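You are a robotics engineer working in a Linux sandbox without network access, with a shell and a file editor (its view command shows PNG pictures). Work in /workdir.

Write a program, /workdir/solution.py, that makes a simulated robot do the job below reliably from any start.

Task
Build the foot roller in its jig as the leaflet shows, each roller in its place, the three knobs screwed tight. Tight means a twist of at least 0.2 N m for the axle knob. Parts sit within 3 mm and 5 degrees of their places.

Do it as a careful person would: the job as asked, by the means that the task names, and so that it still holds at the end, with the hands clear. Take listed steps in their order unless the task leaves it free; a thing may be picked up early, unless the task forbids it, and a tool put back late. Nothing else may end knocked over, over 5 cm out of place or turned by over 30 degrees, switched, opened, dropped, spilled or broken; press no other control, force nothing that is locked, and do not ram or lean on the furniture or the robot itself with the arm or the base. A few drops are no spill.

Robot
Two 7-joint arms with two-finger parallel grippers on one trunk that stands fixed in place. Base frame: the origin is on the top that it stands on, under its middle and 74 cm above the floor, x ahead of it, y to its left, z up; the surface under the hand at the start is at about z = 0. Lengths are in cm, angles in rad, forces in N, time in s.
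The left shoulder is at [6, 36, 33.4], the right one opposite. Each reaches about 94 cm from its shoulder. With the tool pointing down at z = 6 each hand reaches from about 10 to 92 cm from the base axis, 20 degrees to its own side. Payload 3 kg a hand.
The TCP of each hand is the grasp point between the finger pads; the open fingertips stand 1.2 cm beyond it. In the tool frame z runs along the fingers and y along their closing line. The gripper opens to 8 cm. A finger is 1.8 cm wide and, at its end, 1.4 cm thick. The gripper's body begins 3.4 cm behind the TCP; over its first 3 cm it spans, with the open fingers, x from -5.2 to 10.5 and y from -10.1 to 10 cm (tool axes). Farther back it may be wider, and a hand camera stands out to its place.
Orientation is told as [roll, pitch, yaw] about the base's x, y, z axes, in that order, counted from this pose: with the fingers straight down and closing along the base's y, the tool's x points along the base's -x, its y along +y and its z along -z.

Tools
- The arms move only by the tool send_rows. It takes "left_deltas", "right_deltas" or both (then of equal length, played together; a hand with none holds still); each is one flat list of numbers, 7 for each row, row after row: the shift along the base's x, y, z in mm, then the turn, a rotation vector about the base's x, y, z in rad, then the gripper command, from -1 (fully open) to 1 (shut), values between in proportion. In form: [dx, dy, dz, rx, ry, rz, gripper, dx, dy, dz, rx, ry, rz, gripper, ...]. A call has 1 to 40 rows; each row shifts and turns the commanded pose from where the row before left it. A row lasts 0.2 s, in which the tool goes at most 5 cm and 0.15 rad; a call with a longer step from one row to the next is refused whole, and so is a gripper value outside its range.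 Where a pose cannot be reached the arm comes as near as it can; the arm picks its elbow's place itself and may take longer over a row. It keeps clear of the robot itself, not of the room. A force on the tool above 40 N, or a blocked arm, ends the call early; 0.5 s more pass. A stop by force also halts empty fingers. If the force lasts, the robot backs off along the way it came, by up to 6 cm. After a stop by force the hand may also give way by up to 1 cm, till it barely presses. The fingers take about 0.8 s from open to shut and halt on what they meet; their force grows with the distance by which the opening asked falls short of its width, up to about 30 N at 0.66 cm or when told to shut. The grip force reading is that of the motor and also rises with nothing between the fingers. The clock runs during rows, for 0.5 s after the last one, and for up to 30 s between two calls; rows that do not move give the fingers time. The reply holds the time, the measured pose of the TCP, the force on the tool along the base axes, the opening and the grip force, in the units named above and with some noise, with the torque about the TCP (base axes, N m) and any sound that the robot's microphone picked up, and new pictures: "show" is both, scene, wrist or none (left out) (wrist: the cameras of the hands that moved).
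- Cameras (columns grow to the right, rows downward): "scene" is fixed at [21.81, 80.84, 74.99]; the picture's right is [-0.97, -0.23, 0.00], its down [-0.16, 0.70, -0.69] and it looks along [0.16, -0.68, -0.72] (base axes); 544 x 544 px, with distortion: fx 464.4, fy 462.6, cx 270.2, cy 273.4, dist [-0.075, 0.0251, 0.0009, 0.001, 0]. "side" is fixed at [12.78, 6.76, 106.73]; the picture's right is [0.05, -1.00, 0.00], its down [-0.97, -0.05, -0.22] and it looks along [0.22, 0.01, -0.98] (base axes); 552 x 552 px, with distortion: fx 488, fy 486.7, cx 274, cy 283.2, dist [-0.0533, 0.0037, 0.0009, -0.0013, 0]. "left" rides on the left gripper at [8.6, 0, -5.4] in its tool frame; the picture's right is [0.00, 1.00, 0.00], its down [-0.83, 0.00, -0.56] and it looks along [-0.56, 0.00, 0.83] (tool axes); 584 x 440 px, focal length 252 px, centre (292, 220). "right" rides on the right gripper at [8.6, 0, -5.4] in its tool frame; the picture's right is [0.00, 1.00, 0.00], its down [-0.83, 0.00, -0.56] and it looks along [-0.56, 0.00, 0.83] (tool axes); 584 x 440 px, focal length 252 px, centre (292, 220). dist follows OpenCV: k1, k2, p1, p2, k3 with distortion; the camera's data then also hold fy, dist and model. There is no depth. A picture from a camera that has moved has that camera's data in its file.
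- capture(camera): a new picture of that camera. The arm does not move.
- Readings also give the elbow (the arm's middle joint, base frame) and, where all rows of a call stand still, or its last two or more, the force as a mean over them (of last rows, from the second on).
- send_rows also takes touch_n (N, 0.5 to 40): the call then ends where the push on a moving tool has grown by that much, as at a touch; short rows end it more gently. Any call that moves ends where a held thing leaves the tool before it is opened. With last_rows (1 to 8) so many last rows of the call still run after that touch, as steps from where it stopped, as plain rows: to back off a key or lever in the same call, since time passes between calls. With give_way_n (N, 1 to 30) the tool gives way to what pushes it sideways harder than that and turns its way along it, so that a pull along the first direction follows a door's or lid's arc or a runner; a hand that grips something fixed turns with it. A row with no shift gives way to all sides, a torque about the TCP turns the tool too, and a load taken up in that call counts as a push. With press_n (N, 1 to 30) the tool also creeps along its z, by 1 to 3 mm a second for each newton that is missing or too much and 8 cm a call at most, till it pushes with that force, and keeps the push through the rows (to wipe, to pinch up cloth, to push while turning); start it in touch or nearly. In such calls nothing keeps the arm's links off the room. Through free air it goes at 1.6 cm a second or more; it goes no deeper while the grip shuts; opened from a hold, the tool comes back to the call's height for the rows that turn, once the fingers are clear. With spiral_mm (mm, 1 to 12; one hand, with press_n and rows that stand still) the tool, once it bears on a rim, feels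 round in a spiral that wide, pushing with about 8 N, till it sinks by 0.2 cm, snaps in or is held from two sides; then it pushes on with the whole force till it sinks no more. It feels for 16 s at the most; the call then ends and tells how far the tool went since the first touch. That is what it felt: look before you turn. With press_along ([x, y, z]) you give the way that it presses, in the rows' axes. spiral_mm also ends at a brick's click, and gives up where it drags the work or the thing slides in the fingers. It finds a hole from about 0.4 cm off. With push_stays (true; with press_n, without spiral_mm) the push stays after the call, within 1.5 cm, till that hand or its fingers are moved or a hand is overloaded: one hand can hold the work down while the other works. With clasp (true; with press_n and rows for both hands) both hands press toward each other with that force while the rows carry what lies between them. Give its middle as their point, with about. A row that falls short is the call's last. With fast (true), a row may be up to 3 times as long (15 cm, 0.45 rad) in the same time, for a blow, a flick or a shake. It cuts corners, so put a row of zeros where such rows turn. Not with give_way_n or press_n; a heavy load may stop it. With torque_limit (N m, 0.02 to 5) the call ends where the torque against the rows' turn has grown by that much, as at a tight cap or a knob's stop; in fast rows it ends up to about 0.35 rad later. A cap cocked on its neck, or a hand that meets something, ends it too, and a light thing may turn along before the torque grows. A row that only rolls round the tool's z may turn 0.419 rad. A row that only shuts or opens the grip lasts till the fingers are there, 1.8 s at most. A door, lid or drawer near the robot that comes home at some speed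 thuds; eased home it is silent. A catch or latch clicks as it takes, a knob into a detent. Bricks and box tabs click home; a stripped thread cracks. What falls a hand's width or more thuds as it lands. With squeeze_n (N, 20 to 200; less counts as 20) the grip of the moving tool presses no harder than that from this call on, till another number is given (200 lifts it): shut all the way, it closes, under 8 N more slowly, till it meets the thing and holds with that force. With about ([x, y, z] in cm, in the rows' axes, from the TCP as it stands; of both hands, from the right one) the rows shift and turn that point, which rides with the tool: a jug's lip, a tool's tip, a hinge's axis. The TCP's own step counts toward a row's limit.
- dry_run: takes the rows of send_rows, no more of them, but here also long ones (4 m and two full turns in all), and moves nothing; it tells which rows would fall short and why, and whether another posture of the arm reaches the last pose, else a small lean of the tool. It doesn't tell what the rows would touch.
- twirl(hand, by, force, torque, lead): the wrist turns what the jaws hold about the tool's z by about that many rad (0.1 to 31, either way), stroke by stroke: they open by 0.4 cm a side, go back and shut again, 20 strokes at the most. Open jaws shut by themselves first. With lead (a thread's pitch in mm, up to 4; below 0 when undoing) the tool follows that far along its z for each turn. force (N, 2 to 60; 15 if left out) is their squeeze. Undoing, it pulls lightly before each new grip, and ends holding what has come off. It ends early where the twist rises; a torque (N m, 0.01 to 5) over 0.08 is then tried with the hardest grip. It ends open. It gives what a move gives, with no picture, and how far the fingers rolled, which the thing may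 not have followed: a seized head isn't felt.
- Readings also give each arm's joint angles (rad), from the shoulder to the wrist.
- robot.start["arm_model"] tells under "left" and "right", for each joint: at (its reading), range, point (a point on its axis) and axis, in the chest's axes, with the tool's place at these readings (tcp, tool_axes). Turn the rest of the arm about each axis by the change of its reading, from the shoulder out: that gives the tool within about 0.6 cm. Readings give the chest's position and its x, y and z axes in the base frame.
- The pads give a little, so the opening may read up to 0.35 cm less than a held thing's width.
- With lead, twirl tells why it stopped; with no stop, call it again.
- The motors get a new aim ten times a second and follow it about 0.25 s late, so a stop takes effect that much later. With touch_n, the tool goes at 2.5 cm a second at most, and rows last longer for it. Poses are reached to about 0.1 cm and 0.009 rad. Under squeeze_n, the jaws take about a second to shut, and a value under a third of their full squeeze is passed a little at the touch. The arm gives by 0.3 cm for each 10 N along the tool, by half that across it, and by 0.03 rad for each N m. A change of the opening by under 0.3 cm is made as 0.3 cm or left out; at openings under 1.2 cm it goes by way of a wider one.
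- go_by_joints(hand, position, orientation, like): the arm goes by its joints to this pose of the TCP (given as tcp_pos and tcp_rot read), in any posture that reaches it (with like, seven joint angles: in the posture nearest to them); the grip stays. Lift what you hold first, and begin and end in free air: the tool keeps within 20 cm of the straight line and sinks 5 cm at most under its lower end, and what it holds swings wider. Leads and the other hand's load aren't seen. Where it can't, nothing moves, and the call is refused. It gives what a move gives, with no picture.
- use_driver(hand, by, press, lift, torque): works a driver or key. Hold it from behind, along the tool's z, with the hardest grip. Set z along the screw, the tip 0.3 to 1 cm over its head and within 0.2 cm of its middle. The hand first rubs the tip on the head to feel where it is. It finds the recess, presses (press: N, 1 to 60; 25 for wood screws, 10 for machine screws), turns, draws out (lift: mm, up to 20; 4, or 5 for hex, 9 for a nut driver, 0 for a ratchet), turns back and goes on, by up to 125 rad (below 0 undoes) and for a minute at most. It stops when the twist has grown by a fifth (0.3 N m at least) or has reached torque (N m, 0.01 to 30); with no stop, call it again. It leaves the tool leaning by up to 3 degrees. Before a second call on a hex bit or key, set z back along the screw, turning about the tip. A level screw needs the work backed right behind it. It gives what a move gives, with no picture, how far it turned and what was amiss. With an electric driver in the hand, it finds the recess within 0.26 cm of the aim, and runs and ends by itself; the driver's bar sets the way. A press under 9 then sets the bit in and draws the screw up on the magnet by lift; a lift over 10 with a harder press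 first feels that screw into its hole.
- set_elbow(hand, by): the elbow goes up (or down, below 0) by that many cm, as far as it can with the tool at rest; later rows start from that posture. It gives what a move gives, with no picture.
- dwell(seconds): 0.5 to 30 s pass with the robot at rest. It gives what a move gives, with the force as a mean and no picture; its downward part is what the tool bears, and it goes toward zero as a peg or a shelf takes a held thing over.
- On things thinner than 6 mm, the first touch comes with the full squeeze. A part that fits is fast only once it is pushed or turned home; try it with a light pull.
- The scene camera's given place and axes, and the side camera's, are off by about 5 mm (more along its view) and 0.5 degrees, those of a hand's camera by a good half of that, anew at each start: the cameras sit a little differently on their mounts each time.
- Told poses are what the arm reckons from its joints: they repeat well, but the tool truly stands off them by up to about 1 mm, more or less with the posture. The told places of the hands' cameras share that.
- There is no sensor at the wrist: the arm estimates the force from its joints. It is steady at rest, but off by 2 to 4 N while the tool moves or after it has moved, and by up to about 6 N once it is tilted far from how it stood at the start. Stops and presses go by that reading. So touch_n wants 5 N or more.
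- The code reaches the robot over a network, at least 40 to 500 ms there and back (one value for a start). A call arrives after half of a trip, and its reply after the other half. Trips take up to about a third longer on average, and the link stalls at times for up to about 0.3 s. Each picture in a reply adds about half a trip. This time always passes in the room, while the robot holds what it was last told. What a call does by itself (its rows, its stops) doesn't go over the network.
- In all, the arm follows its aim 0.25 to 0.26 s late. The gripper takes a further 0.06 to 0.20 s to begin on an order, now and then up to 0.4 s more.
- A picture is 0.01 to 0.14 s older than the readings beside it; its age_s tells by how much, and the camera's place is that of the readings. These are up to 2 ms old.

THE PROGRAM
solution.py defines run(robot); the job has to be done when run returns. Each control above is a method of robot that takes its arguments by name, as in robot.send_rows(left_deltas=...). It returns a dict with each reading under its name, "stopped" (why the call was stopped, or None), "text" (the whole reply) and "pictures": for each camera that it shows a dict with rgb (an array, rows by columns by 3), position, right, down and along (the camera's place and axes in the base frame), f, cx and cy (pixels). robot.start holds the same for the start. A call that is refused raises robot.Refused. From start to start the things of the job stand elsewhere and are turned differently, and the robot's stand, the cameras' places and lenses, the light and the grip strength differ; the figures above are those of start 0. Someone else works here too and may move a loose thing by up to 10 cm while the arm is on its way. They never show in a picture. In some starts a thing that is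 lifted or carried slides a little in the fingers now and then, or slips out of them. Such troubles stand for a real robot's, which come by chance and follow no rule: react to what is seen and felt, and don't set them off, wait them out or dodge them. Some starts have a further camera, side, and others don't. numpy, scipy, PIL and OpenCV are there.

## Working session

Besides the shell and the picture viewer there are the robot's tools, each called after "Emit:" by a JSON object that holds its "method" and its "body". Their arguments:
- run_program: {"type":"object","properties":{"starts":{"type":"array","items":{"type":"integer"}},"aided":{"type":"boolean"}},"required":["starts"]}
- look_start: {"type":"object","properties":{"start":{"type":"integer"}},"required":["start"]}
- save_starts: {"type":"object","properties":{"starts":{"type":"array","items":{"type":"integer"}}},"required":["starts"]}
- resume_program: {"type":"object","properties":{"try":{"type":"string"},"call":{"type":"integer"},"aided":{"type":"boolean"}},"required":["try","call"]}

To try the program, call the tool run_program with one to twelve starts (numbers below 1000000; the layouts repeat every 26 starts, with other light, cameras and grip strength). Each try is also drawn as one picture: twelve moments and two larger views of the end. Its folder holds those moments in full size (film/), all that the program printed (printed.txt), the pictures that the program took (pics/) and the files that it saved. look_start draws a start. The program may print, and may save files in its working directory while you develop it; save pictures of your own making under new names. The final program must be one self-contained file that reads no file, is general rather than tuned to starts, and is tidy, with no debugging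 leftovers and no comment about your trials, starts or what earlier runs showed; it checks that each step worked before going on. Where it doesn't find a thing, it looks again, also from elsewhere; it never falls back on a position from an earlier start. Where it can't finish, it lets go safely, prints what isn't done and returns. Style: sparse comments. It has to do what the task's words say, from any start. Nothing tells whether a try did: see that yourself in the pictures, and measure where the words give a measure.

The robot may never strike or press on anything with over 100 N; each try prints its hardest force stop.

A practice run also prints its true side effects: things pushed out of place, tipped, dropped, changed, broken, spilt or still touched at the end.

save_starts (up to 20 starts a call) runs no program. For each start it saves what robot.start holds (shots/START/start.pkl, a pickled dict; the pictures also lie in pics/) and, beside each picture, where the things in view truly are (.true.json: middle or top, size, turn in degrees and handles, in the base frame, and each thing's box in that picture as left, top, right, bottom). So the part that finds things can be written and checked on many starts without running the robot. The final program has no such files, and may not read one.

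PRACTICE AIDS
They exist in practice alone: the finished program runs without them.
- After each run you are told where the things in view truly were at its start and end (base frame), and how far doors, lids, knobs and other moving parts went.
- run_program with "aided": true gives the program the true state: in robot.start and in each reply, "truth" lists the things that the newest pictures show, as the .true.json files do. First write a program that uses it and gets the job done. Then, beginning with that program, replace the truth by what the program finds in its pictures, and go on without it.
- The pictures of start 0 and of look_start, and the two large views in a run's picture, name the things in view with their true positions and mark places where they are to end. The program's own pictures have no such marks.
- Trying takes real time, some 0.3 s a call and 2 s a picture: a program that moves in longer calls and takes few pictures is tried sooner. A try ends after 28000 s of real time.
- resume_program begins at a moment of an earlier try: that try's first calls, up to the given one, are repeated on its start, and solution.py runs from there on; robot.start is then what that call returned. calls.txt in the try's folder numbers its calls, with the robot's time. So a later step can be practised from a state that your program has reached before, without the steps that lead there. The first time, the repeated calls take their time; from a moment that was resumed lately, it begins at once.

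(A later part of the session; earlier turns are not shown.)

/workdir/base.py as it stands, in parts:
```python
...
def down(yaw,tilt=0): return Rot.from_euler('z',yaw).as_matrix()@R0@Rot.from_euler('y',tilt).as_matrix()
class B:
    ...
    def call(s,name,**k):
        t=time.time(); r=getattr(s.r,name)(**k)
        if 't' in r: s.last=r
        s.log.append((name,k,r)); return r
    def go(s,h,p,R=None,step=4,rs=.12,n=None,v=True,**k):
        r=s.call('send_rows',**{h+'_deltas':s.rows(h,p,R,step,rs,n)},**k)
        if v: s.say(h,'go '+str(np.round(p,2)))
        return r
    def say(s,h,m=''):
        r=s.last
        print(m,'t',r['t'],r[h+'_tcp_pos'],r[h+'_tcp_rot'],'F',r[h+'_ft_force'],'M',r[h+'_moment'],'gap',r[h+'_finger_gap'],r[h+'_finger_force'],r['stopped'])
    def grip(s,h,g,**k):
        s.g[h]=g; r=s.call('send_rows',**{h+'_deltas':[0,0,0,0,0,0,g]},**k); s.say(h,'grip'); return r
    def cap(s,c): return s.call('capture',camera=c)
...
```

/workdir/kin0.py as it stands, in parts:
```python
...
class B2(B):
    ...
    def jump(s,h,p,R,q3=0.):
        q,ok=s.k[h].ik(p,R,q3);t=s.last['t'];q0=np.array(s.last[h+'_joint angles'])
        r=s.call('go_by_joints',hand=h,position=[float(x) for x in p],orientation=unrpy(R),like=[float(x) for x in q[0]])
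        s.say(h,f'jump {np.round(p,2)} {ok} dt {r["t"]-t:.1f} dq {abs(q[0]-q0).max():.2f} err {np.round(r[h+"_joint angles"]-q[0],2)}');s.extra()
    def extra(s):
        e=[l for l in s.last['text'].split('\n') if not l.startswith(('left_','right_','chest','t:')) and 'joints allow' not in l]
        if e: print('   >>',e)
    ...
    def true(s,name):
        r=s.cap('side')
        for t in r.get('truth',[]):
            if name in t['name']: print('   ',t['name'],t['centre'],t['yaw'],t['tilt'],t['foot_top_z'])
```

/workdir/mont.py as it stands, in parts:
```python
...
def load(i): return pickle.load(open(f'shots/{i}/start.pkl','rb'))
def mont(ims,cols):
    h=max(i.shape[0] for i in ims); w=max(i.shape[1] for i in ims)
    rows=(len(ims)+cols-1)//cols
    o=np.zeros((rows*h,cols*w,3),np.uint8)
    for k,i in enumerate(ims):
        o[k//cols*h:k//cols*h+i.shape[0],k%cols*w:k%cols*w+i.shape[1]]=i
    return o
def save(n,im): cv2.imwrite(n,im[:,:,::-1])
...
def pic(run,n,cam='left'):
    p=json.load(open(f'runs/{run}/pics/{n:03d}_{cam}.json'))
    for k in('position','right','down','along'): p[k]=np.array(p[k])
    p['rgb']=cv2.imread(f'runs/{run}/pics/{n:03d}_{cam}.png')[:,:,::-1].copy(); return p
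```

Emit:
{"method": "run_program", "body": {"starts": [0], "aided": true}}

```text
start 0: the program ran to its end; ended at 68 s after 64 calls; force stops 0; side effects: none; picture: runs/004_start0/film.png
truly, at the start (base frame, cm): axle board middle [33.8, 34.6, 7.5], turned -173.0 degrees; side board middle [34.3, 48.4, 0.8], turned 15.0 degrees; fluted roller middle [24.9, -8.1, 1.8], turned 139.0 degrees; studded roller middle [36.6, -26.4, 1.8], turned 96.0 degrees; fluted roller middle [19.8, -28.3, 1.8], turned 54.0 degrees; studded roller middle [37.7, -4.0, 1.8], turned 166.0 degrees; ridged roller middle [46.9, 1.3, 1.8], turned -2.0 degrees; studded roller middle [24.3, 6.3, 1.8], turned 34.0 degrees; fluted roller middle [11.4, 15.0, 1.8], turned 180.0 degrees; studded roller middle [48.5, 8.2, 1.8], turned 161.0 degrees; fluted roller middle [11.5, -14.3, 1.8], turned 163.0 degrees; axle knob middle [15.6, 0.1, 0.9], turned -144.0 degrees; axle knob middle [21.0, 16.7, 0.9], turned -109.0 degrees; axle knob middle [35.9, 2.2, 0.9], turned 163.0 degrees; foot roller leaflet middle [65.6, 17.6, 13.3], turned -93.0 degrees
truly, at the end (base frame, cm): axle board middle [37.5, 16.0, 8.3], turned 90.0 degrees; side board middle [34.3, 48.4, 0.8], turned 15.0 degrees; fluted roller middle [28.1, -12.7, 1.8], turned 139.0 degrees; studded roller middle [36.6, -26.4, 1.8], turned 96.0 degrees; fluted roller middle [19.8, -28.3, 1.8], turned 54.0 degrees; studded roller middle [37.7, -4.0, 1.8], turned 166.0 degrees; ridged roller middle [46.9, 1.3, 1.8], turned -2.0 degrees; studded roller middle [37.5, 16.0, 4.2], turned 34.0 degrees; fluted roller middle [11.4, 15.0, 1.8], turned 180.0 degrees; studded roller middle [48.5, 8.2, 1.8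], turned 161.0 degrees; fluted roller middle [11.5, -14.3, 1.8], turned 163.0 degrees; axle knob middle [15.6, 0.1, 0.9], turned -144.0 degrees; axle knob middle [21.0, 16.7, 0.9], turned -109.0 degrees; axle knob middle [35.9, 2.2, 0.9], turned 163.0 degrees; foot roller leaflet middle [65.6, 17.6, 13.3], turned -93.0 degrees
.12, 0.03] gap 6.4 0.0 None
go [37.47 16.01 22.  ] t 47.9 [37.42, 16.06, 22.0] [0.005, 0.0, -1.576] F [0.2, -0.5, -0.4] M [0.14, -0.06, -0.09] gap 6.4 0.0 None
    studded roller [36.6, -26.4, 1.8] 96.0 0 [0.0, 3.6]
    studded roller [37.7, -4.0, 1.8] 166.0 0 [0.0, 3.6]
    studded roller [37.5, 16.0, 4.2] 34.0 0 [2.4, 6.0]
    studded roller [48.5, 8.2, 1.8] 161.0 0 [0.0, 3.6]
jump [24.9 -8.1 22. ] [ True] dt 2.8 dq 0.60 err [-0.01  0.    0.    0.    0.    0.   -0.  ] t 50.7 [24.88, -8.07, 22.01] [-0.001, 0.0, -1.571] F [0.0, -1.1, -0.2] M [0.31, 0.0, -0.14] gap 6.4 0.0 None
go [24.9 -8.1  8. ] t 52.3 [24.91, -8.11, 8.03] [-0.003, -0.002, -1.569] F [-0.1, -0.4, 0.0] M [0.2, -0.1, 0.06] gap 6.4 0.0 None
go [24.9 -8.1  2.6] t 53.8 [24.86, -8.16, 2.6] [0.005, 0.002, -1.571] F [0.5, 1.1, 1.4] M [0.28, 0.08, -0.01] gap 6.4 0.0 None
grip t 55.4 [24.88, -8.14, 2.59] [0.005, 0.002, -1.571] F [0.4, 1.2, 1.3] M [0.26, 0.08, 0.0] gap 0.0 23.3 None
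go [24.9 -8.1 22. ] t 57.6 [24.89, -8.04, 21.94] [-0.002, 0.002, -1.571] F [-0.7, -0.9, 0.0] M [0.26, -0.15, -0.11] gap 0.0 23.5 None
jump [37.47 10.28 22.  ] [ True] dt 2.1 dq 0.48 err [-0.01  0.    0.   -0.    0.    0.   -0.  ] t 59.7 [37.45, 10.34, 21.99] [-0.003, 0.002, -1.569] F [-0.5, -1.2, -0.1] M [0.25, -0.15, -0.07] gap 0.0 22.8 None
go [37.47 10.28 19.  ] t 61.0 [37.43, 10.23, 19.01] [0.007, -0.002, -1.571] F [-0.9, 0.1, 1.5] M [0.22, -0.21, 0.07] gap 0.0 23.4 None
go [37.47 10.28 19.  ] t 62.0 [37.54, 10.26, 19.02] [-0.002, -0.005, -1.571] F [-0.9, 0.3, 1.3] M [0.23, -0.14, 0.05] gap 0.0 23.2 None
go [37.47 10.28 13.  ] t 64.3 [37.5, 10.25, 17.09] [-0.003, 0.004, -1.571] F [-1.1, 1.7, 0.8] M [-0.05, -0.14, 0.03] gap 0.0 23.3 stopped in row 4 (left hand): the force on the tool changed by as much as was asked; the commanded pose now lies on the row's line, as far along as the tool got
   >> ["stopped in row 4 (left hand): the force on the tool changed by as much as was asked; the commanded pose now lies on the row's line, as far along as the tool got"]
grip t 66.2 [37.5, 10.25, 17.08] [-0.003, 0.004, -1.571] F [-1.2, 1.5, 0.1] M [-0.05, -0.14, 0.02] gap 6.4 0.1 None
go [37.47 10.28 22.  ] t 67.4 [37.45, 10.33, 22.03] [0.0, 0.0, -1.571] F [-1.3, 0.4, -1.7] M [0.15, -0.21, -0.15] gap 6.4 0.1 None
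    fluted roller [28.1, -12.7, 1.8] 139.0 0 [0.0, 3.6]
    fluted roller [19.8, -28.3, 1.8] 54.0 0 [0.0, 3.6]
    fluted roller [11.4, 15.0, 1.8] 180.0 0 [0.0, 3.6]
    fluted roller [11.5, -14.3, 1.8] 163.0 0 [0.0, 3.6]
```

```bash
cd /workdir; cut -c1-250 runs/004_start0/printed.txt | head -42; ls runs/004_start0/pics | grep left.png | tr '\n' ' '; cat >> mont.py <<'E'
import glob,os
def allpics(run,cam='left'): return sorted(int(os.path.basename(f).split('_')[0]) for f in glob.glob(f'runs/{run}/pics/*_{cam}.png'))
def sheet(run,cam='left',ns=None,cols=4,k=.75,crop=None,out='v/a.png'):
    ims=[]
    for n in ns or allpics(run,cam)[1:]:
        im=pic(run,n,cam)['rgb']
        if crop: im=im[crop[1]:crop[3],crop[0]:crop[2]]
        im=cv2.resize(im,None,fx=k,fy=k,interpolation=cv2.INTER_AREA if k<1 else cv2.INTER_CUBIC);cv2.putText(im,str(n),(3,16),0,.6,(255,255,0),2);ims.append(im)
    save(out,mont(ims,cols))
E
python3 -c "
from mont import *
sheet('004_start0')"
```

```text
jump [ 50 -36  40] [ True] dt 1.8 dq 0.43 err [ 0.01 -0.   -0.01  0.   -0.   -0.    0.  ] t 1.8 [49.96, -36.05, 40.03] [0.002, -0.004, -0.003] F [-0.1, 2.6, 0.2] M [-0.11, -0.05, -0.09] gap 8.0 0.1 None
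go [53.9 36.5 36. ] t 2.9 [53.86, 36.51, 36.0] [0.0, 0.0, 0.0] F [-0.3, 0.2, 0.1] M [0.15, 0.07, 0.0] gap 8.0 0.0 None
jump [36.  34.6 24. ] [ True] dt 2.2 dq 0.70 err [-0.02 -0.    0.02  0.    0.01  0.   -0.01] t 5.1 [35.96, 34.58, 24.02] [0.0, 0.0, 0.129] F [0.0, 0.4, 0.2] M [0.18, -0.1, 0.03] gap 8.0 0.1 None
go [33.76 34.59 20.  ] t 6.7 [33.79, 34.61, 19.92] [0.002, 0.001, 0.127] F [-1.9, 0.1, 0.2] M [0.13, -0.27, -0.12] gap 8.0 0.0 None
go [33.76 34.59 13.  ] t 7.9 [33.72, 34.62, 13.09] [0.0, 0.003, 0.127] F [-0.6, 0.5, -0.1] M [0.17, -0.12, 0.04] gap 8.0 0.0 None
go [33.76 34.59 13.  ] t 8.8 [33.75, 34.6, 13.0] [0.0, 0.001, 0.127] F [-0.5, 0.3, -0.2] M [0.11, -0.09, 0.07] gap 8.0 0.1 None
go [33.76 34.59 13.  ] t 9.8 [33.87, 34.51, 12.99] [0.002, -0.007, 0.136] F [-0.4, 0.3, -0.6] M [0.05, -0.02, 0.06] gap 8.0 0.1 None
grip t 11.8 [33.87, 34.52, 12.98] [0.0, -0.007, 0.136] F [-0.4, 0.4, -0.7] M [0.02, -0.03, 0.05] gap 0.93 30.1 None
go [33.76 34.59 18.  ] t 13.3 [33.64, 34.62, 17.93] [0.0, 0.003, 0.128] F [-0.2, 0.0, -2.8] M [0.16, -0.27, -0.04] gap 0.93 30.3 None
    axle board [33.6, 34.6, 12.5] -173.0 0 [5.0, 20.1]
jump [37.47 16.01 18.  ] [ True] dt 3.9 dq 1.25 err [-0.01  0.    0.01 -0.    0.01  0.   -0.  ] t 17.2 [37.46, 15.95, 17.99] [-0.002, 0.002, -1.571] F [-1.6, 0.6, -1.5] M [0.12, -0.12, 0.0] gap 0.93 30.0 None
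    axle board [37.5, 16.1, 12.6] 90.0 0 [5.0, 20.1]
go [37.47 16.01 15.5 ] t 18.9 [37.48, 16.1, 15.46] [-0.002, 0.0, -1.569] F [-2.6, 0.1, -2.3] M [0.12, -0.38, 0.13] gap 0.93 29.9 None
go [37.47 16.01 15.5 ] t 19.9 [37.49, 15.99, 15.52] [-0.002, 0.002, -1.569] F [-3.0, 0.3, -2.7] M [0.12, -0.4, 0.15] gap 0.93 29.9 None
go [37.47 16.01 15.5 ] t 20.9 [37.46, 16.02, 15.55] [0.009, -0.006, -1.569] F [-2.8, -0.1, -2.5] M [0.19, -0.42, 0.09] gap 0.93 29.9 None
go [37.47 16.01 13.  ] t 22.9 [37.49, 16.04, 14.25] [0.0, -0.002, -1.574] F [-0.7, -0.2, -1.8] M [0.25, -0.14, -0.06] gap 0.93 29.6 stopped in row 1 (left hand): the force on the tool changed by as much as was asked; the commanded pose now lies on th
   >> ["stopped in row 1 (left hand): the force on the tool changed by as much as was asked; the commanded pose now lies on the row's line, as far along as the tool got"]
    axle board [37.5, 16.1, 8.8] 90.0 0 [1.2, 16.3]
grip t 24.7 [37.5, 16.02, 14.26] [0.002, -0.002, -1.574] F [-0.6, 0.0, -0.3] M [0.18, -0.08, -0.08] gap 4.03 0.0 None
go [37.47 16.01 22.  ] t 26.3 [37.42, 15.98, 22.05] [0.004, -0.004, -1.574] F [-0.2, -0.9, 0.1] M [0.25, -0.05, -0.16] gap 4.03 0.2 None
    axle board [37.5, 16.1, 8.3] 90.0 0 [0.8, 15.9]
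grip t 28.4 [37.37, 16.03, 22.03] [0.002, -0.002, -1.574] F [-0.4, -0.8, 0.2] M [0.27, -0.1, -0.14] gap 6.43 0.0 None
jump [24.3  6.3 22. ] [ True] dt 1.8 dq 0.47 err [-0.02 -0.    0.02  0.    0.01 -0.   -0.01] t 30.2 [24.27, 6.31, 21.99] [0.003, 0.0, -1.574] F [-0.4, 0.4, -0.3] M [0.23, -0.06, 0.06] gap 6.43 0.0 None
go [24.3  6.3  8. ] t 31.7 [24.38, 6.27, 7.98] [0.0, 0.0, -1.567] F [-1.2, 2.7, 0.9] M [-0.08, -0.26, 0.09] gap 6.43 0.1 None
go [24.3  6.3  2.6] t 33.3 [24.27, 6.35, 2.53] [0.0, 0.0, -1.566] F [-0.5, 0.6, 2.1] M [0.2, -0.15, 0.12] gap 6.43 0.1 None
grip t 35.2 [24.26, 6.35, 2.56] [0.001, -0.002, -1.566] F [-0.5, 0.7, 2.3] M [0.21, -0.16, 0.13] gap 4.38 29.9 None
go [24.3  6.3 22. ] t 37.3 [24.27, 6.29, 22.08] [-0.005, -0.002, -1.575] F [1.0, 0.9, -1.4] M [0.1, 0.17, -0.07] gap 4.38 29.6 None
jump [37.47 16.01 22.  ] [ True] dt 1.7 dq 0.43 err [ 0.  0. -0. -0.  0.  0.  0.] t 39.0 [37.47, 15.97, 22.01] [0.0, 0.0, -1.569] F [0.7, 0.2, -1.3] M [0.0, 0.03, 0.01] gap 4.38 29.9 None
go [37.47 16.01 19.  ] t 40.4 [37.49, 16.04, 19.0] [-0.002, -0.002, -1.569] F [0.1, 1.2, 0.4] M [-0.08, -0.01, 0.05] gap 4.38 30.2 None
go [37.47 16.01 19.  ] t 41.4 [37.49, 16.03, 18.99] [-0.002, 0.0, -1.569] F [0.1, 1.2, 0.2] M [-0.07, -0.03, 0.04] gap 4.38 29.8 None
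go [37.47 16.01 13.  ] t 44.9 [37.44, 16.0, 12.98] [0.004, 0.0, -1.576] F [-1.0, -0.5, 1.2] M [0.4, -0.14, 0.04] gap 4.38 30.0 None
grip t 46.5 [37.44, 16.0, 12.99] [0.004, 0.002, -1.576] F [-0.9, -0.5, 1.5] M [0.41, -0.12, 0.03] gap 6.4 0.0 None
go [37.47 16.01 22.  ] t 47.9 [37.42, 16.06, 22.0] [0.005, 0.0, -1.576] F [0.2, -0.5, -0.4] M [0.14, -0.06, -0.09] gap 6.4 0.0 None
    studded roller [36.6, -26.4, 1.8] 96.0 0 [0.0, 3.6]
    studded roller [37.7, -4.0, 1.8] 166.0 0 [0.0, 3.6]
    studded roller [37.5, 16.0, 4.2] 34.0 0 [2.4, 6.0]
    studded roller [48.5, 8.2, 1.8] 161.0 0 [0.0, 3.6]
jump [24.9 -8.1 22. ] [ True] dt 2.8 dq 0.60 err [-0.01  0.    0.    0.    0.    0.   -0.  ] t 50.7 [24.88, -8.07, 22.01] [-0.001, 0.0, -1.571] F [0.0, -1.1, -0.2] M [0.31, 0.0, -0.14] gap 6.4 0.0 None
go [24.9 -8.1  8. ] t 52.3 [24.91, -8.11, 8.03] [-0.003, -0.002, -1.569] F [-0.1, -0.4, 0.0] M [0.2, -0.1, 0.06] gap 6.4 0.0 None
go [24.9 -8.1  2.6] t 53.8 [24.86, -8.16, 2.6] [0.005, 0.002, -1.571] F [0.5, 1.1, 1.4] M [0.28, 0.08, -0.01] gap 6.4 0.0 None
grip t 55.4 [24.88, -8.14, 2.59] [0.005, 0.002, -1.571] F [0.4, 1.2, 1.3] M [0.26, 0.08, 0.0] gap 0.0 23.3 None
go [24.9 -8.1 22. ] t 57.6 [24.89, -8.04, 21.94] [-0.002, 0.002, -1.571] F [-0.7, -0.9, 0.0] M [0.26, -0.15, -0.11] gap 0.0 23.5 None
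000_left.png 009_left.png 012_left.png 014_left.png 018_left.png 023_left.png 028_left.png 030_left.png 036_left.png 040_left.png 043_left.png 047_left.png 049_left.png 053_left.png 058_left.png 061_left.png 065_left.png 068_left.png 071_left.png 074_left.png 
```

View /workdir/v/a.png

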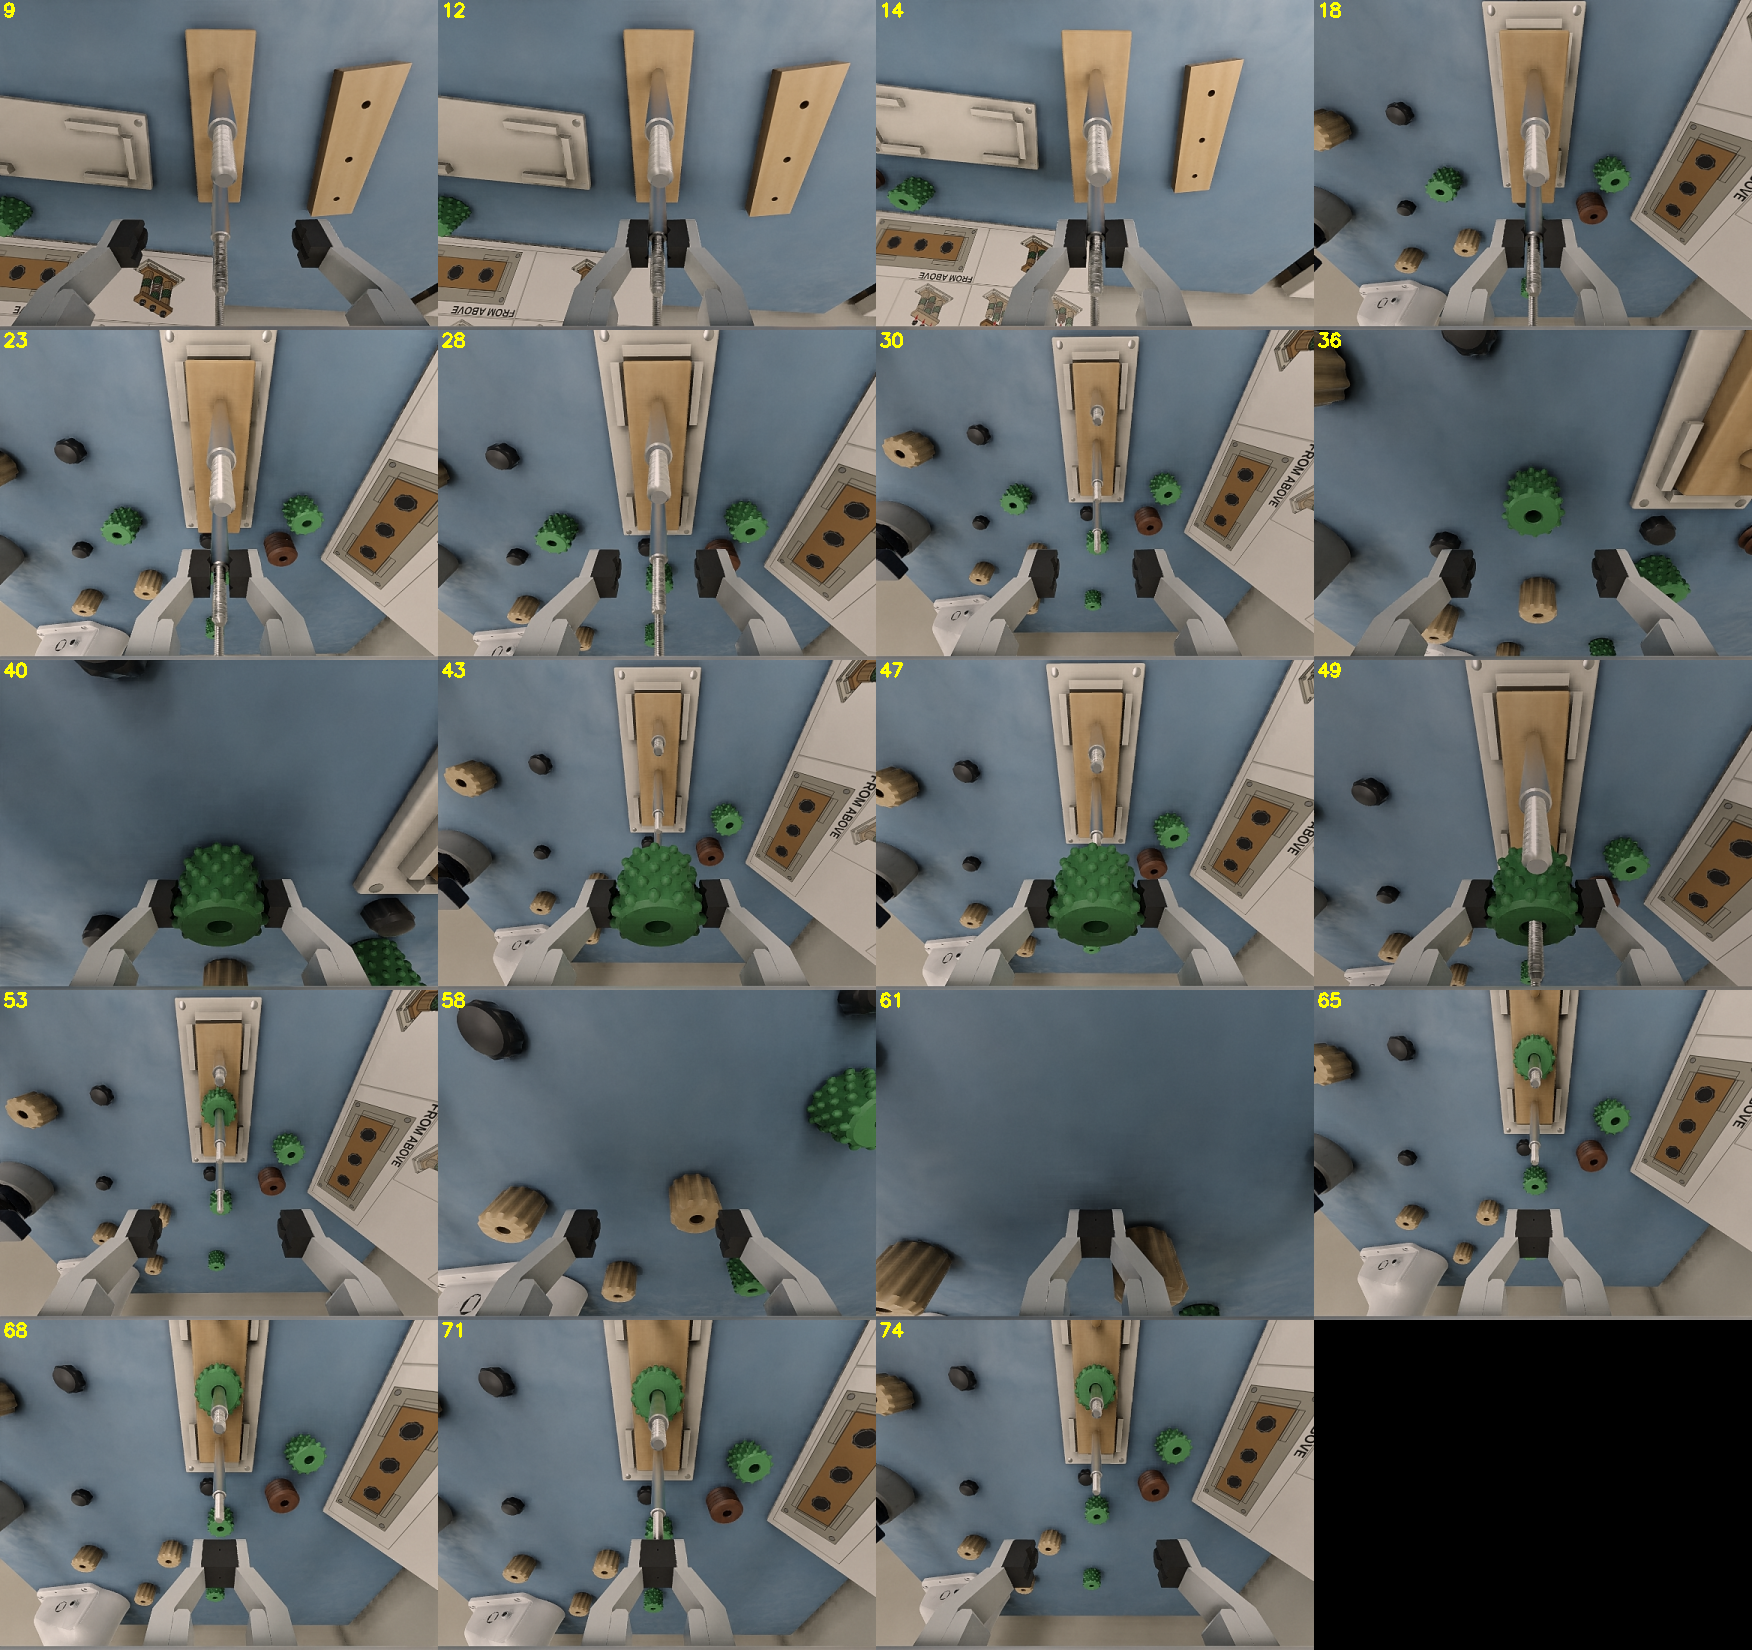

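```bash
cd /workdir; grep -n "" runs/004_start0/calls.txt | sed -n '24,30p'; cat base.py kin0.py > solution.py; cat >> solution.py <<'E'
def run(robot):
    st=pickle.load(open('/workdir/shots/0/start.pkl','rb'))
    b=B2(robot,st);h='left';H=np.pi/2
    J=np.array([37.466,16.012,0]);Z=lambda z:np.array([0,0,z])
    b.jump(h,J+Z(24),down(-H))
    c=np.r_[J+Z(24)]
    np.set_printoptions(precision=3,suppress=True,linewidth=150)
    for d in [0,0,.2,.2,.2,.5,.5,.5,2,2,2,-5,-5,5,20,-20,20,-20]:
        r=b.call('send_rows',left_deltas=[d,0,0,0,0,0,-1]);c[0]+=d/10
        print(d,np.array(r['left_tcp_pos'])-c,np.array(r['left_tcp_rot'])+[0,0,H],r['left_ft_force'])
    S=np.array([34.30,48.35,0]);ya=.26
    b.jump(h,S+[4,0,22],down(ya));b.go(h,S+Z(8),down(ya));b.cap(h);b.true('side')
    b.go(h,S+Z(1.45),down(ya));b.grip(h,1);b.cap(h)
    b.go(h,S+Z(20),down(ya));b.cap(h)
    b.jump(h,J+Z(20),down(-H));b.cap(h);b.true('side')
    b.go(h,J+Z(17.8),down(-H));b.cap(h)
    b.go(h,J+Z(14.0),down(-H),touch_n=8,step=.5);b.extra();b.cap(h);b.true('board')
    b.grip(h,-1);b.go(h,J+Z(22),down(-H));b.cap(h);b.true('board')
    b.grip(h,-.2)
    P=np.array([35.9,2.2,0]);ya=H
    b.jump(h,P+[-3,-4,24],down(0));b.jump(h,P+[0,-3,22],down(ya));b.go(h,P+Z(7),down(ya));b.cap(h);b.true('knob')
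    b.go(h,P+Z(1.5),down(ya));b.cap(h);b.grip(h,1);b.cap(h)
    b.go(h,P+[0,-3,20],down(ya));b.jump(h,J+Z(20),down(0));b.cap(h);b.go(h,J+Z(18),down(0));b.cap(h)
    b.go(h,J+Z(16),down(0),touch_n=6,step=.3);b.extra();b.cap(h);b.true('knob')
    for i in range(4):
        r=b.call('twirl',hand=h,by=20,force=15,torque=.3,lead=1.0);b.say(h,'twirl');b.extra();b.cap(h);b.true('knob')
    b.go(h,J+Z(24),None);b.cap(h)
    b.save()
E
```

```text
24:24 25.0 s capture
25:25 26.3 s send_rows
26:26 26.5 s capture
27:27 26.9 s capture
28:28 28.4 s send_rows
29:29 30.2 s go_by_joints
30:30 31.7 s send_rows
```

Emit:
{"method": "resume_program", "body": {"try": "004_start0", "call": 28, "aided": true}}

```text
start 0: the program ran to its end; ended at 115 s after 72 calls; force stops 0; side effects: none; picture: runs/005_start0/film.png
truly, at the start (base frame, cm): axle board middle [33.8, 34.6, 7.5], turned -173.0 degrees; side board middle [34.3, 48.4, 0.8], turned 15.0 degrees; fluted roller middle [24.9, -8.1, 1.8], turned 139.0 degrees; studded roller middle [36.6, -26.4, 1.8], turned 96.0 degrees; fluted roller middle [19.8, -28.3, 1.8], turned 54.0 degrees; studded roller middle [37.7, -4.0, 1.8], turned 166.0 degrees; ridged roller middle [46.9, 1.3, 1.8], turned -2.0 degrees; studded roller middle [24.3, 6.3, 1.8], turned 34.0 degrees; fluted roller middle [11.4, 15.0, 1.8], turned 180.0 degrees; studded roller middle [48.5, 8.2, 1.8], turned 161.0 degrees; fluted roller middle [11.5, -14.3, 1.8], turned 163.0 degrees; axle knob middle [15.6, 0.1, 0.9], turned -144.0 degrees; axle knob middle [21.0, 16.7, 0.9], turned -109.0 degrees; axle knob middle [35.9, 2.2, 0.9], turned 163.0 degrees; foot roller leaflet middle [65.6, 17.6, 13.3], turned -93.0 degrees
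truly, at the end (base frame, cm): axle board middle [37.6, 16.1, 8.3], turned 90.0 degrees; side board middle [37.6, 16.1, 14.2], turned -90.0 degrees; fluted roller middle [24.9, -8.1, 1.8], turned 139.0 degrees; studded roller middle [36.6, -26.4, 1.8], turned 96.0 degrees; fluted roller middle [19.8, -28.3, 1.8], turned 54.0 degrees; studded roller middle [37.7, -4.0, 1.8], turned 166.0 degrees; ridged roller middle [46.9, 1.3, 1.8], turned -2.0 degrees; studded roller middle [24.3, 6.3, 1.8], turned 34.0 degrees; fluted roller middle [11.4, 15.0, 1.8], turned 180.0 degrees; studded roller middle [48.5, 8.2, 1.8], turned 161.0 degrees; fluted roller middle [11.5, -14.3, 1.8], turned 163.0 degrees; axle knob middle [15.6, 0.1, 0.9], turned -144.0 degrees; axle knob middle [21.0, 16.7, 0.9], turned -109.0 degrees; axle knob middle [41.5, 1.2, 0.9], turned 163.0 degrees; foot roller leaflet middle [65.6, 17.6, 13.3], turned -93.0 degrees
0.9] M [0.15, -0.19, 0.05] gap 0.0 20.9 None
go [37.47 16.01 18.  ] t 97.5 [37.45, 16.03, 18.0] [0.005, 0.0, 0.002] F [-0.3, -0.2, 1.2] M [0.28, -0.05, 0.02] gap 0.0 20.9 None
go [37.47 16.01 16.  ] t 99.8 [37.49, 16.01, 17.12] [0.005, 0.002, -0.002] F [0.0, 0.4, 0.8] M [0.24, -0.04, -0.11] gap 0.0 20.8 stopped in row 6 (left hand): the force on the tool changed by as much as was asked; the commanded pose now lies on the row's line, as far along as the tool got
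   >> ["stopped in row 6 (left hand): the force on the tool changed by as much as was asked; the commanded pose now lies on the row's line, as far along as the tool got"]
    axle knob [15.6, 0.1, 0.9] -144.0 0 [0.0, 1.7]
    axle knob [21.0, 16.7, 0.9] -109.0 0 [0.0, 1.7]
    axle knob [41.5, 1.2, 0.9] 163.0 0 [0.0, 1.7]
twirl t 102.9 [37.49, 16.0, 17.11] [0.005, 0.002, -0.002] F [0.0, 0.3, 0.9] M [0.23, -0.05, -0.1] gap 0.0 20.9 the jaws are shut, and hold nothing
   >> ['fingers rolled: 0.0', 'strokes: 0', 'stopped: the jaws are shut, and hold nothing']
    axle knob [15.6, 0.1, 0.9] -144.0 0 [0.0, 1.7]
    axle knob [21.0, 16.7, 0.9] -109.0 0 [0.0, 1.7]
    axle knob [41.5, 1.2, 0.9] 163.0 0 [0.0, 1.7]
twirl t 106.0 [37.49, 16.0, 17.11] [0.005, 0.002, -0.002] F [0.1, 0.4, 0.9] M [0.22, -0.05, -0.09] gap 0.0 20.7 the jaws are shut, and hold nothing
   >> ['fingers rolled: 0.0', 'strokes: 0', 'stopped: the jaws are shut, and hold nothing']
    axle knob [15.6, 0.1, 0.9] -144.0 0 [0.0, 1.7]
    axle knob [21.0, 16.7, 0.9] -109.0 0 [0.0, 1.7]
    axle knob [41.5, 1.2, 0.9] 163.0 0 [0.0, 1.7]
twirl t 109.0 [37.49, 16.01, 17.11] [0.005, 0.002, -0.002] F [0.0, 0.4, 0.9] M [0.21, -0.06, -0.09] gap 0.0 20.5 the jaws are shut, and hold nothing
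   >> ['fingers rolled: 0.0', 'strokes: 0', 'stopped: the jaws are shut, and hold nothing']
    axle knob [15.6, 0.1, 0.9] -144.0 0 [0.0, 1.7]
    axle knob [21.0, 16.7, 0.9] -109.0 0 [0.0, 1.7]
    axle knob [41.5, 1.2, 0.9] 163.0 0 [0.0, 1.7]
twirl t 112.1 [37.48, 16.0, 17.11] [0.005, 0.002, -0.002] F [0.0, 0.4, 0.9] M [0.22, -0.05, -0.08] gap 0.0 21.0 the jaws are shut, and hold nothing
   >> ['fingers rolled: 0.0', 'strokes: 0', 'stopped: the jaws are shut, and hold nothing']
    axle knob [15.6, 0.1, 0.9] -144.0 0 [0.0, 1.7]
    axle knob [21.0, 16.7, 0.9] -109.0 0 [0.0, 1.7]
    axle knob [41.5, 1.2, 0.9] 163.0 0 [0.0, 1.7]
go [37.47 16.01 24.  ] t 114.0 [37.39, 16.06, 24.01] [0.002, 0.005, -0.002] F [-1.3, -1.2, -0.1] M [0.19, -0.24, -0.16] gap 0.0 20.8 None
```

```bash
cd /workdir; cut -c1-200 runs/005_start0/printed.txt | head -52; python3 -c "
from mont import *
print(allpics('005_start0'))
sheet('005_start0',ns=allpics('005_start0')[-17:-5])"
```

```text
jump [37.47 16.01 24.  ] [ True] dt 1.1 dq 0.07 err [-0.01 -0.    0.01  0.    0.01 -0.   -0.01] t 29.5 [37.45, 16.06, 24.03] [0.002, -0.002, -1.574] F [-0.3, -0.6, 0.4] M [0.33, -0.07, -0.13] gap 6.43
0 [-0.016  0.038  0.02 ] [ 0.002 -0.002 -0.003] [-0.3, -0.6, 0.4]
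0 [-0.016  0.038  0.02 ] [ 0.002 -0.002 -0.003] [-0.3, -0.6, 0.3]
0.2 [-0.036  0.038  0.02 ] [ 0.002 -0.002 -0.003] [-0.3, -0.7, 0.3]
0.2 [-0.056  0.038  0.02 ] [ 0.002 -0.002 -0.003] [-0.2, -0.7, 0.3]
0.2 [0.014 0.058 0.02 ] [ 0.002 -0.002 -0.003] [-0.3, -0.9, 0.4]
0.5 [-0.046  0.058  0.01 ] [ 0.002 -0.002 -0.003] [-0.2, -0.9, 0.5]
0.5 [ 0.004 -0.002  0.02 ] [ 0.002 -0.002 -0.003] [-0.8, -0.9, 0.4]
0.5 [-0.056 -0.002  0.02 ] [ 0.002 -0.002 -0.003] [-0.8, -0.9, 0.3]
2 [-0.036  0.048  0.01 ] [ 0.002 -0.002 -0.003] [-1.2, -0.9, 0.2]
2 [ 0.024 -0.022 -0.02 ] [ 0.    -0.002 -0.003] [-0.9, -0.4, -0.2]
2 [-0.026  0.018 -0.01 ] [ 0.002 -0.002 -0.003] [-1.2, 0.0, -0.1]
-5 [0.004 0.028 0.01 ] [ 0.002 -0.002 -0.003] [0.2, 0.2, -0.9]
-5 [ 0.024  0.048 -0.03 ] [ 0.002 -0.002 -0.003] [0.4, 0.4, -0.2]
5 [ 0.014  0.008 -0.01 ] [ 0.002 -0.002 -0.003] [-0.6, 0.1, -0.6]
20 [ 0.004 -0.012 -0.04 ] [ 0.    -0.002 -0.005] [-0.4, -0.2, 1.3]
-20 [ 0.034  0.028 -0.05 ] [ 0.003 -0.002 -0.003] [1.3, -0.3, 1.3]
20 [-0.026  0.008 -0.01 ] [ 0.    -0.002 -0.003] [-1.3, -0.9, 0.9]
-20 [0.014 0.028 0.02 ] [ 0.003 -0.002 -0.003] [-0.8, 0.0, 0.8]
jump [38.3  48.35 22.  ] [ True] dt 2.4 dq 0.91 err [ 0.01  0.   -0.02 -0.   -0.01  0.    0.01] t 49.6 [38.27, 48.34, 21.97] [-0.003, 0.001, 0.265] F [0.0, 0.0, -0.3] M [0.24, -0.22, 0.15] gap 8.0 0.1
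go [34.3  48.35  8.  ] t 51.2 [34.33, 48.33, 8.04] [0.005, -0.003, 0.251] F [-1.1, -1.6, 1.1] M [0.42, -0.19, 0.04] gap 8.0 0.0 None
    side board [34.3, 48.4, 0.8] 15.0 0 [0.0, 1.6]
go [34.3  48.35  1.45] t 53.2 [34.32, 48.36, 1.41] [-0.004, 0.005, 0.261] F [-0.5, -0.9, -1.2] M [0.4, -0.08, 0.06] gap 8.0 0.1 None
grip t 55.1 [34.3, 48.36, 1.41] [-0.004, 0.005, 0.261] F [-1.0, -1.6, 0.6] M [0.34, 0.09, -0.03] gap 5.18 30.0 None
go [34.3  48.35 20.  ] t 58.0 [34.33, 48.36, 20.06] [-0.002, 0.0, 0.26] F [-1.7, -0.6, -0.9] M [0.1, -0.2, -0.08] gap 5.18 30.0 None
jump [37.47 16.01 20.  ] [ True] dt 2.9 dq 0.95 err [-0.01  0.    0.01 -0.    0.01  0.   -0.01] t 60.9 [37.53, 15.99, 20.01] [-0.004, 0.0, -1.567] F [-1.3, 0.5, 0.4] M [0.23, -0.08, 0.09] gap 5.18 29.
    side board [37.5, 15.9, 19.4] -90.0 0 [18.6, 20.3]
go [37.47 16.01 17.8 ] t 62.7 [37.49, 16.05, 17.87] [0.007, 0.003, -1.578] F [-0.5, -1.6, 0.8] M [0.3, -0.09, 0.05] gap 5.18 30.0 None
go [37.47 16.01 14.  ] t 65.6 [37.5, 16.01, 14.73] [-0.002, 0.002, -1.567] F [-0.1, 1.3, -0.5] M [0.18, 0.0, -0.03] gap 5.18 30.2 stopped in row 8 (left hand): the force on the tool changed by as much
   >> ["stopped in row 8 (left hand): the force on the tool changed by as much as was asked; the commanded pose now lies on the row's line, as far along as the tool got"]
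    axle board [37.5, 16.0, 8.3] 90.0 0 [0.8, 15.9]
    side board [37.5, 16.0, 14.2] -90.0 0 [13.4, 15.0]
grip t 68.5 [37.41, 15.98, 14.74] [-0.002, 0.002, -1.567] F [-0.2, 1.4, 0.6] M [0.16, 0.02, -0.03] gap 8.0 0.2 None
go [37.47 16.01 22.  ] t 69.7 [37.45, 16.11, 22.02] [0.0, -0.007, -1.567] F [-0.6, 0.8, 2.0] M [0.19, -0.16, -0.21] gap 8.0 0.0 None
    axle board [37.5, 16.0, 8.3] 90.0 0 [0.8, 15.9]
    side board [37.5, 16.0, 14.2] -90.0 0 [13.4, 15.0]
grip t 71.8 [37.43, 16.09, 21.98] [-0.002, -0.005, -1.576] F [-0.5, 0.9, 1.8] M [0.21, -0.13, -0.21] gap 4.8 0.1 None
jump [32.9 -1.8 24. ] [ True] dt 3.7 dq 1.98 err [-0.11  0.    0.11 -0.    0.02  0.   -0.02] t 75.5 [32.88, -1.83, 24.01] [0.003, 0.0, -0.004] F [-1.8, 1.2, -0.6] M [0.07, -0.07, 0.02] gap 4.8 0.1 Non
jump [35.9 -0.8 22. ] [False] dt 7.0 dq 4.56 err [ 1.4  -0.24 -1.4  -0.02 -0.41  0.05  0.1 ] t 82.5 [35.91, -0.79, 21.99] [0.0, 0.002, 1.569] F [-1.3, -0.2, 0.7] M [0.23, -0.18, 0.02] gap 4.8 0.1 None
go [35.9  2.2  7. ] t 84.0 [35.87, 2.14, 6.98] [0.0, -0.004, 1.57] F [-0.2, -0.6, -0.9] M [0.32, -0.02, 0.09] gap 4.8 0.1 None
    axle knob [15.6, 0.1, 0.9] -144.0 0 [0.0, 1.7]
    axle knob [21.0, 16.7, 0.9] -109.0 0 [0.0, 1.7]
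    axle knob [41.5, 1.2, 0.9] 163.0 0 [0.0, 1.7]
go [35.9  2.2  1.5] t 86.0 [35.9, 2.29, 1.44] [0.0, 0.0, 1.572] F [-1.4, -0.3, 0.3] M [0.24, -0.13, 0.23] gap 4.8 0.0 None
grip t 88.0 [35.9, 2.29, 1.48] [0.0, 0.0, 1.572] F [-1.3, -0.3, 0.2] M [0.23, -0.1, 0.21] gap 0.0 20.7 None
go [35.9 -0.8 20. ] t 90.3 [35.89, -0.81, 20.05] [0.0, 0.0, 1.572] F [-0.4, 0.3, -0.7] M [0.14, 0.04, -0.08] gap 0.0 20.4 None
jump [37.47 16.01 20.  ] [ True] dt 5.9 dq 3.70 err [-0.01 -0.    0.01  0.    0.01 -0.01 -0.  ] t 96.2 [37.45, 16.0, 19.97] [-0.004, -0.004, 0.002] F [-0.8, 0.2, 0.9] M [0.15, -0.19, 0.05] gap 0.0 20.
go [37.47 16.01 18.  ] t 97.5 [37.45, 16.03, 18.0] [0.005, 0.0, 0.002] F [-0.3, -0.2, 1.2] M [0.28, -0.05, 0.02] gap 0.0 20.9 None
go [37.47 16.01 16.  ] t 99.8 [37.49, 16.01, 17.12] [0.005, 0.002, -0.002] F [0.0, 0.4, 0.8] M [0.24, -0.04, -0.11] gap 0.0 20.8 stopped in row 6 (left hand): the force on the tool changed by as much 
   >> ["stopped in row 6 (left hand): the force on the tool changed by as much as was asked; the commanded pose now lies on the row's line, as far along as the tool got"]
    axle knob [15.6, 0.1, 0.9] -144.0 0 [0.0, 1.7]
    axle knob [21.0, 16.7, 0.9] -109.0 0 [0.0, 1.7]
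[60, 64, 67, 69, 72, 75, 79, 87, 90, 93, 97, 99, 101, 105, 108, 112, 115, 118]
```

View /workdir/v/a.png

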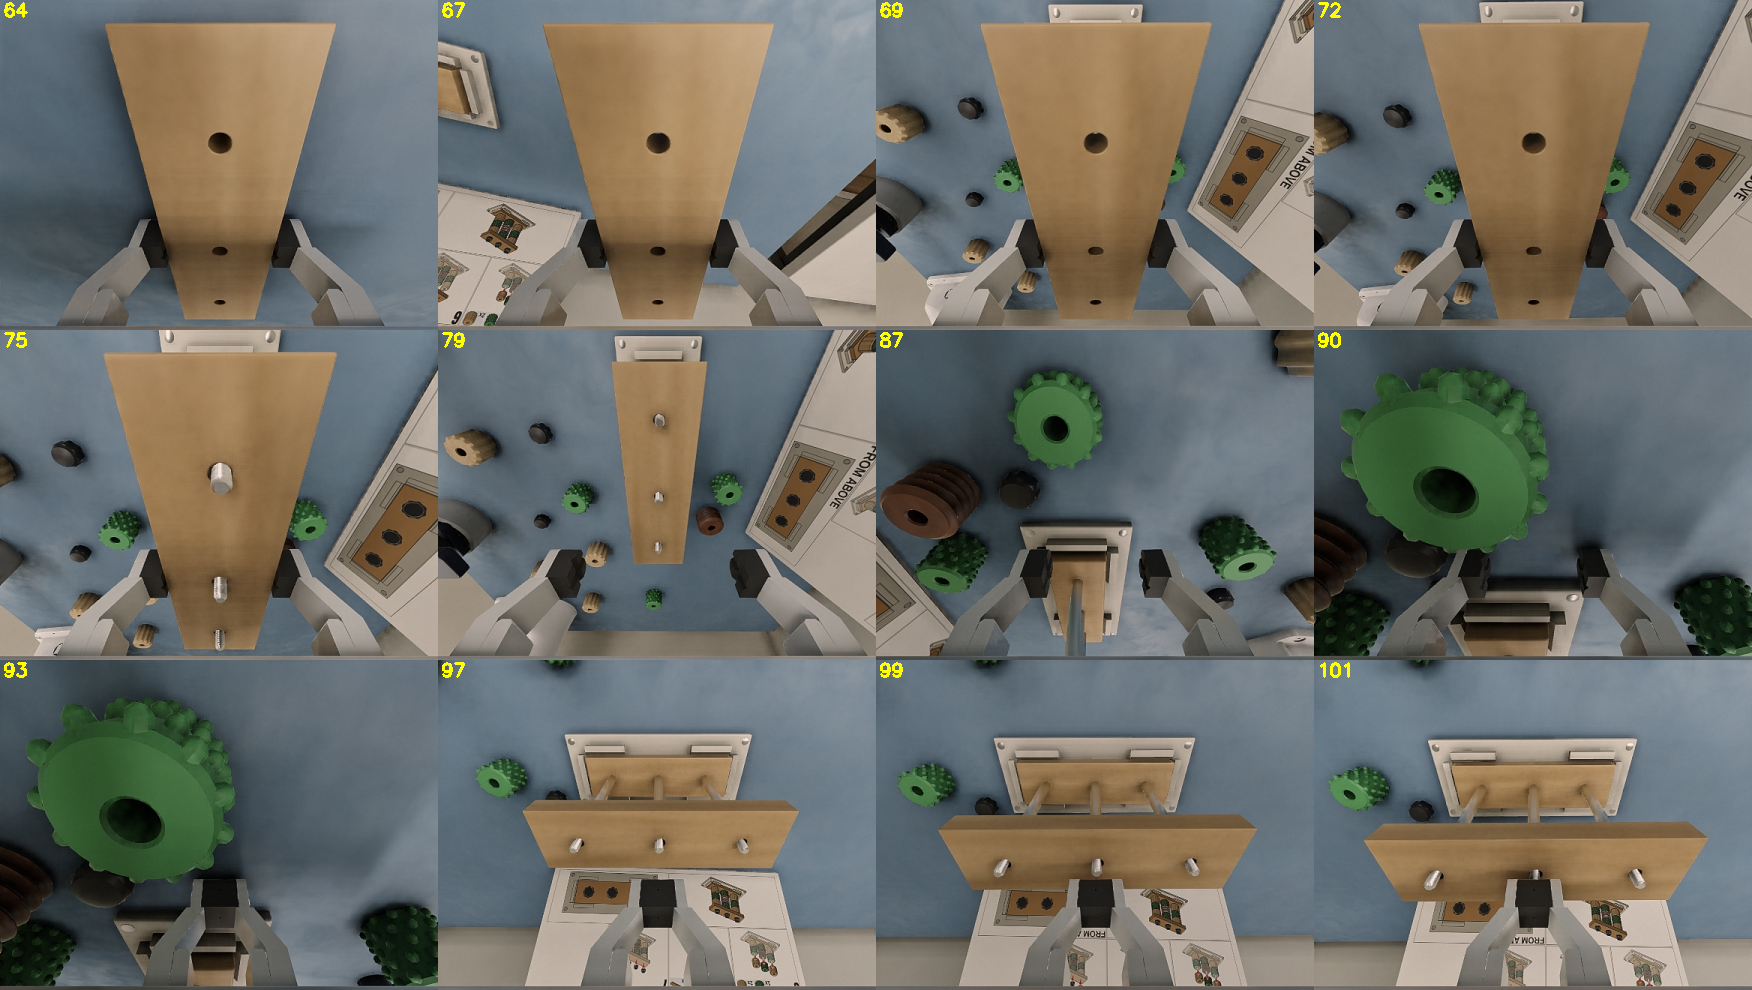

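```bash
cd /workdir; tail -2 runs/005_start0/calls.txt; grep -n "71.8\|72.0" runs/005_start0/calls.txt; cat >> kin0.py <<'E'
class B3(B2):
    cmd={}
    def pose(s,h): return s.cmd.get(h) or B.pose(s,h)
    def go(s,h,p,R=None,**k):
        R=s.pose(h)[1] if R is None else R
        r=B.go(s,h,p,R,**k);s.cmd[h]=(np.array(p,float),R)
        if r['stopped'] or 'press_n' in k: s.cmd[h]=(np.array([p[0],p[1],r[h+'_tcp_pos'][2]]),R)
        return r
    def jump(s,h,p,R,q3=0.):
        B2.jump(s,h,p,R,q3);s.cmd[h]=(np.array(p,float),R)
E
cat base.py kin0.py > solution.py; cat >> solution.py <<'E'
def run(robot):
    st=pickle.load(open('/workdir/shots/0/start.pkl','rb'))
    b=B3(robot,st);h='left';H=np.pi/2
    J=np.array([37.5,16.03,0]);Z=lambda z:np.array([0,0,z])
    b.grip(h,-.2)
    P=np.array([15.6,.1,0]);ya=-1.2
    b.jump(h,P+[3,0,22],down(ya));b.go(h,P+Z(7),down(ya));r=b.cap(h)
    P=min([np.array(t['centre'])*[1,1,0] for t in r['truth'] if 'knob' in t['name']],key=lambda c:np.linalg.norm(c-P))
    b.go(h,P+Z(7),down(ya))
    b.go(h,P+Z(1.5),down(ya));b.cap(h);b.grip(h,1);b.cap(h)
    b.go(h,P+Z(20),down(ya));b.jump(h,J+Z(20),down(0));b.cap(h);b.go(h,J+Z(18),down(0));b.cap(h)
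    b.go(h,J+Z(16),down(0),touch_n=6,step=.3);b.extra();b.cap(h);b.true('knob')
    for i in range(4):
        r=b.call('twirl',hand=h,by=20,force=15,torque=.3,lead=1.0);b.say(h,'twirl');b.extra();b.cap(h);b.true('knob')
    b.cmd={}
    b.go(h,J+Z(24),None);b.cap(h)
    b.save()
E
```

```text
99 114.0 s send_rows
100 114.3 s capture
69:69 71.8 s send_rows
71:71 82.5 s go_by_joints
```

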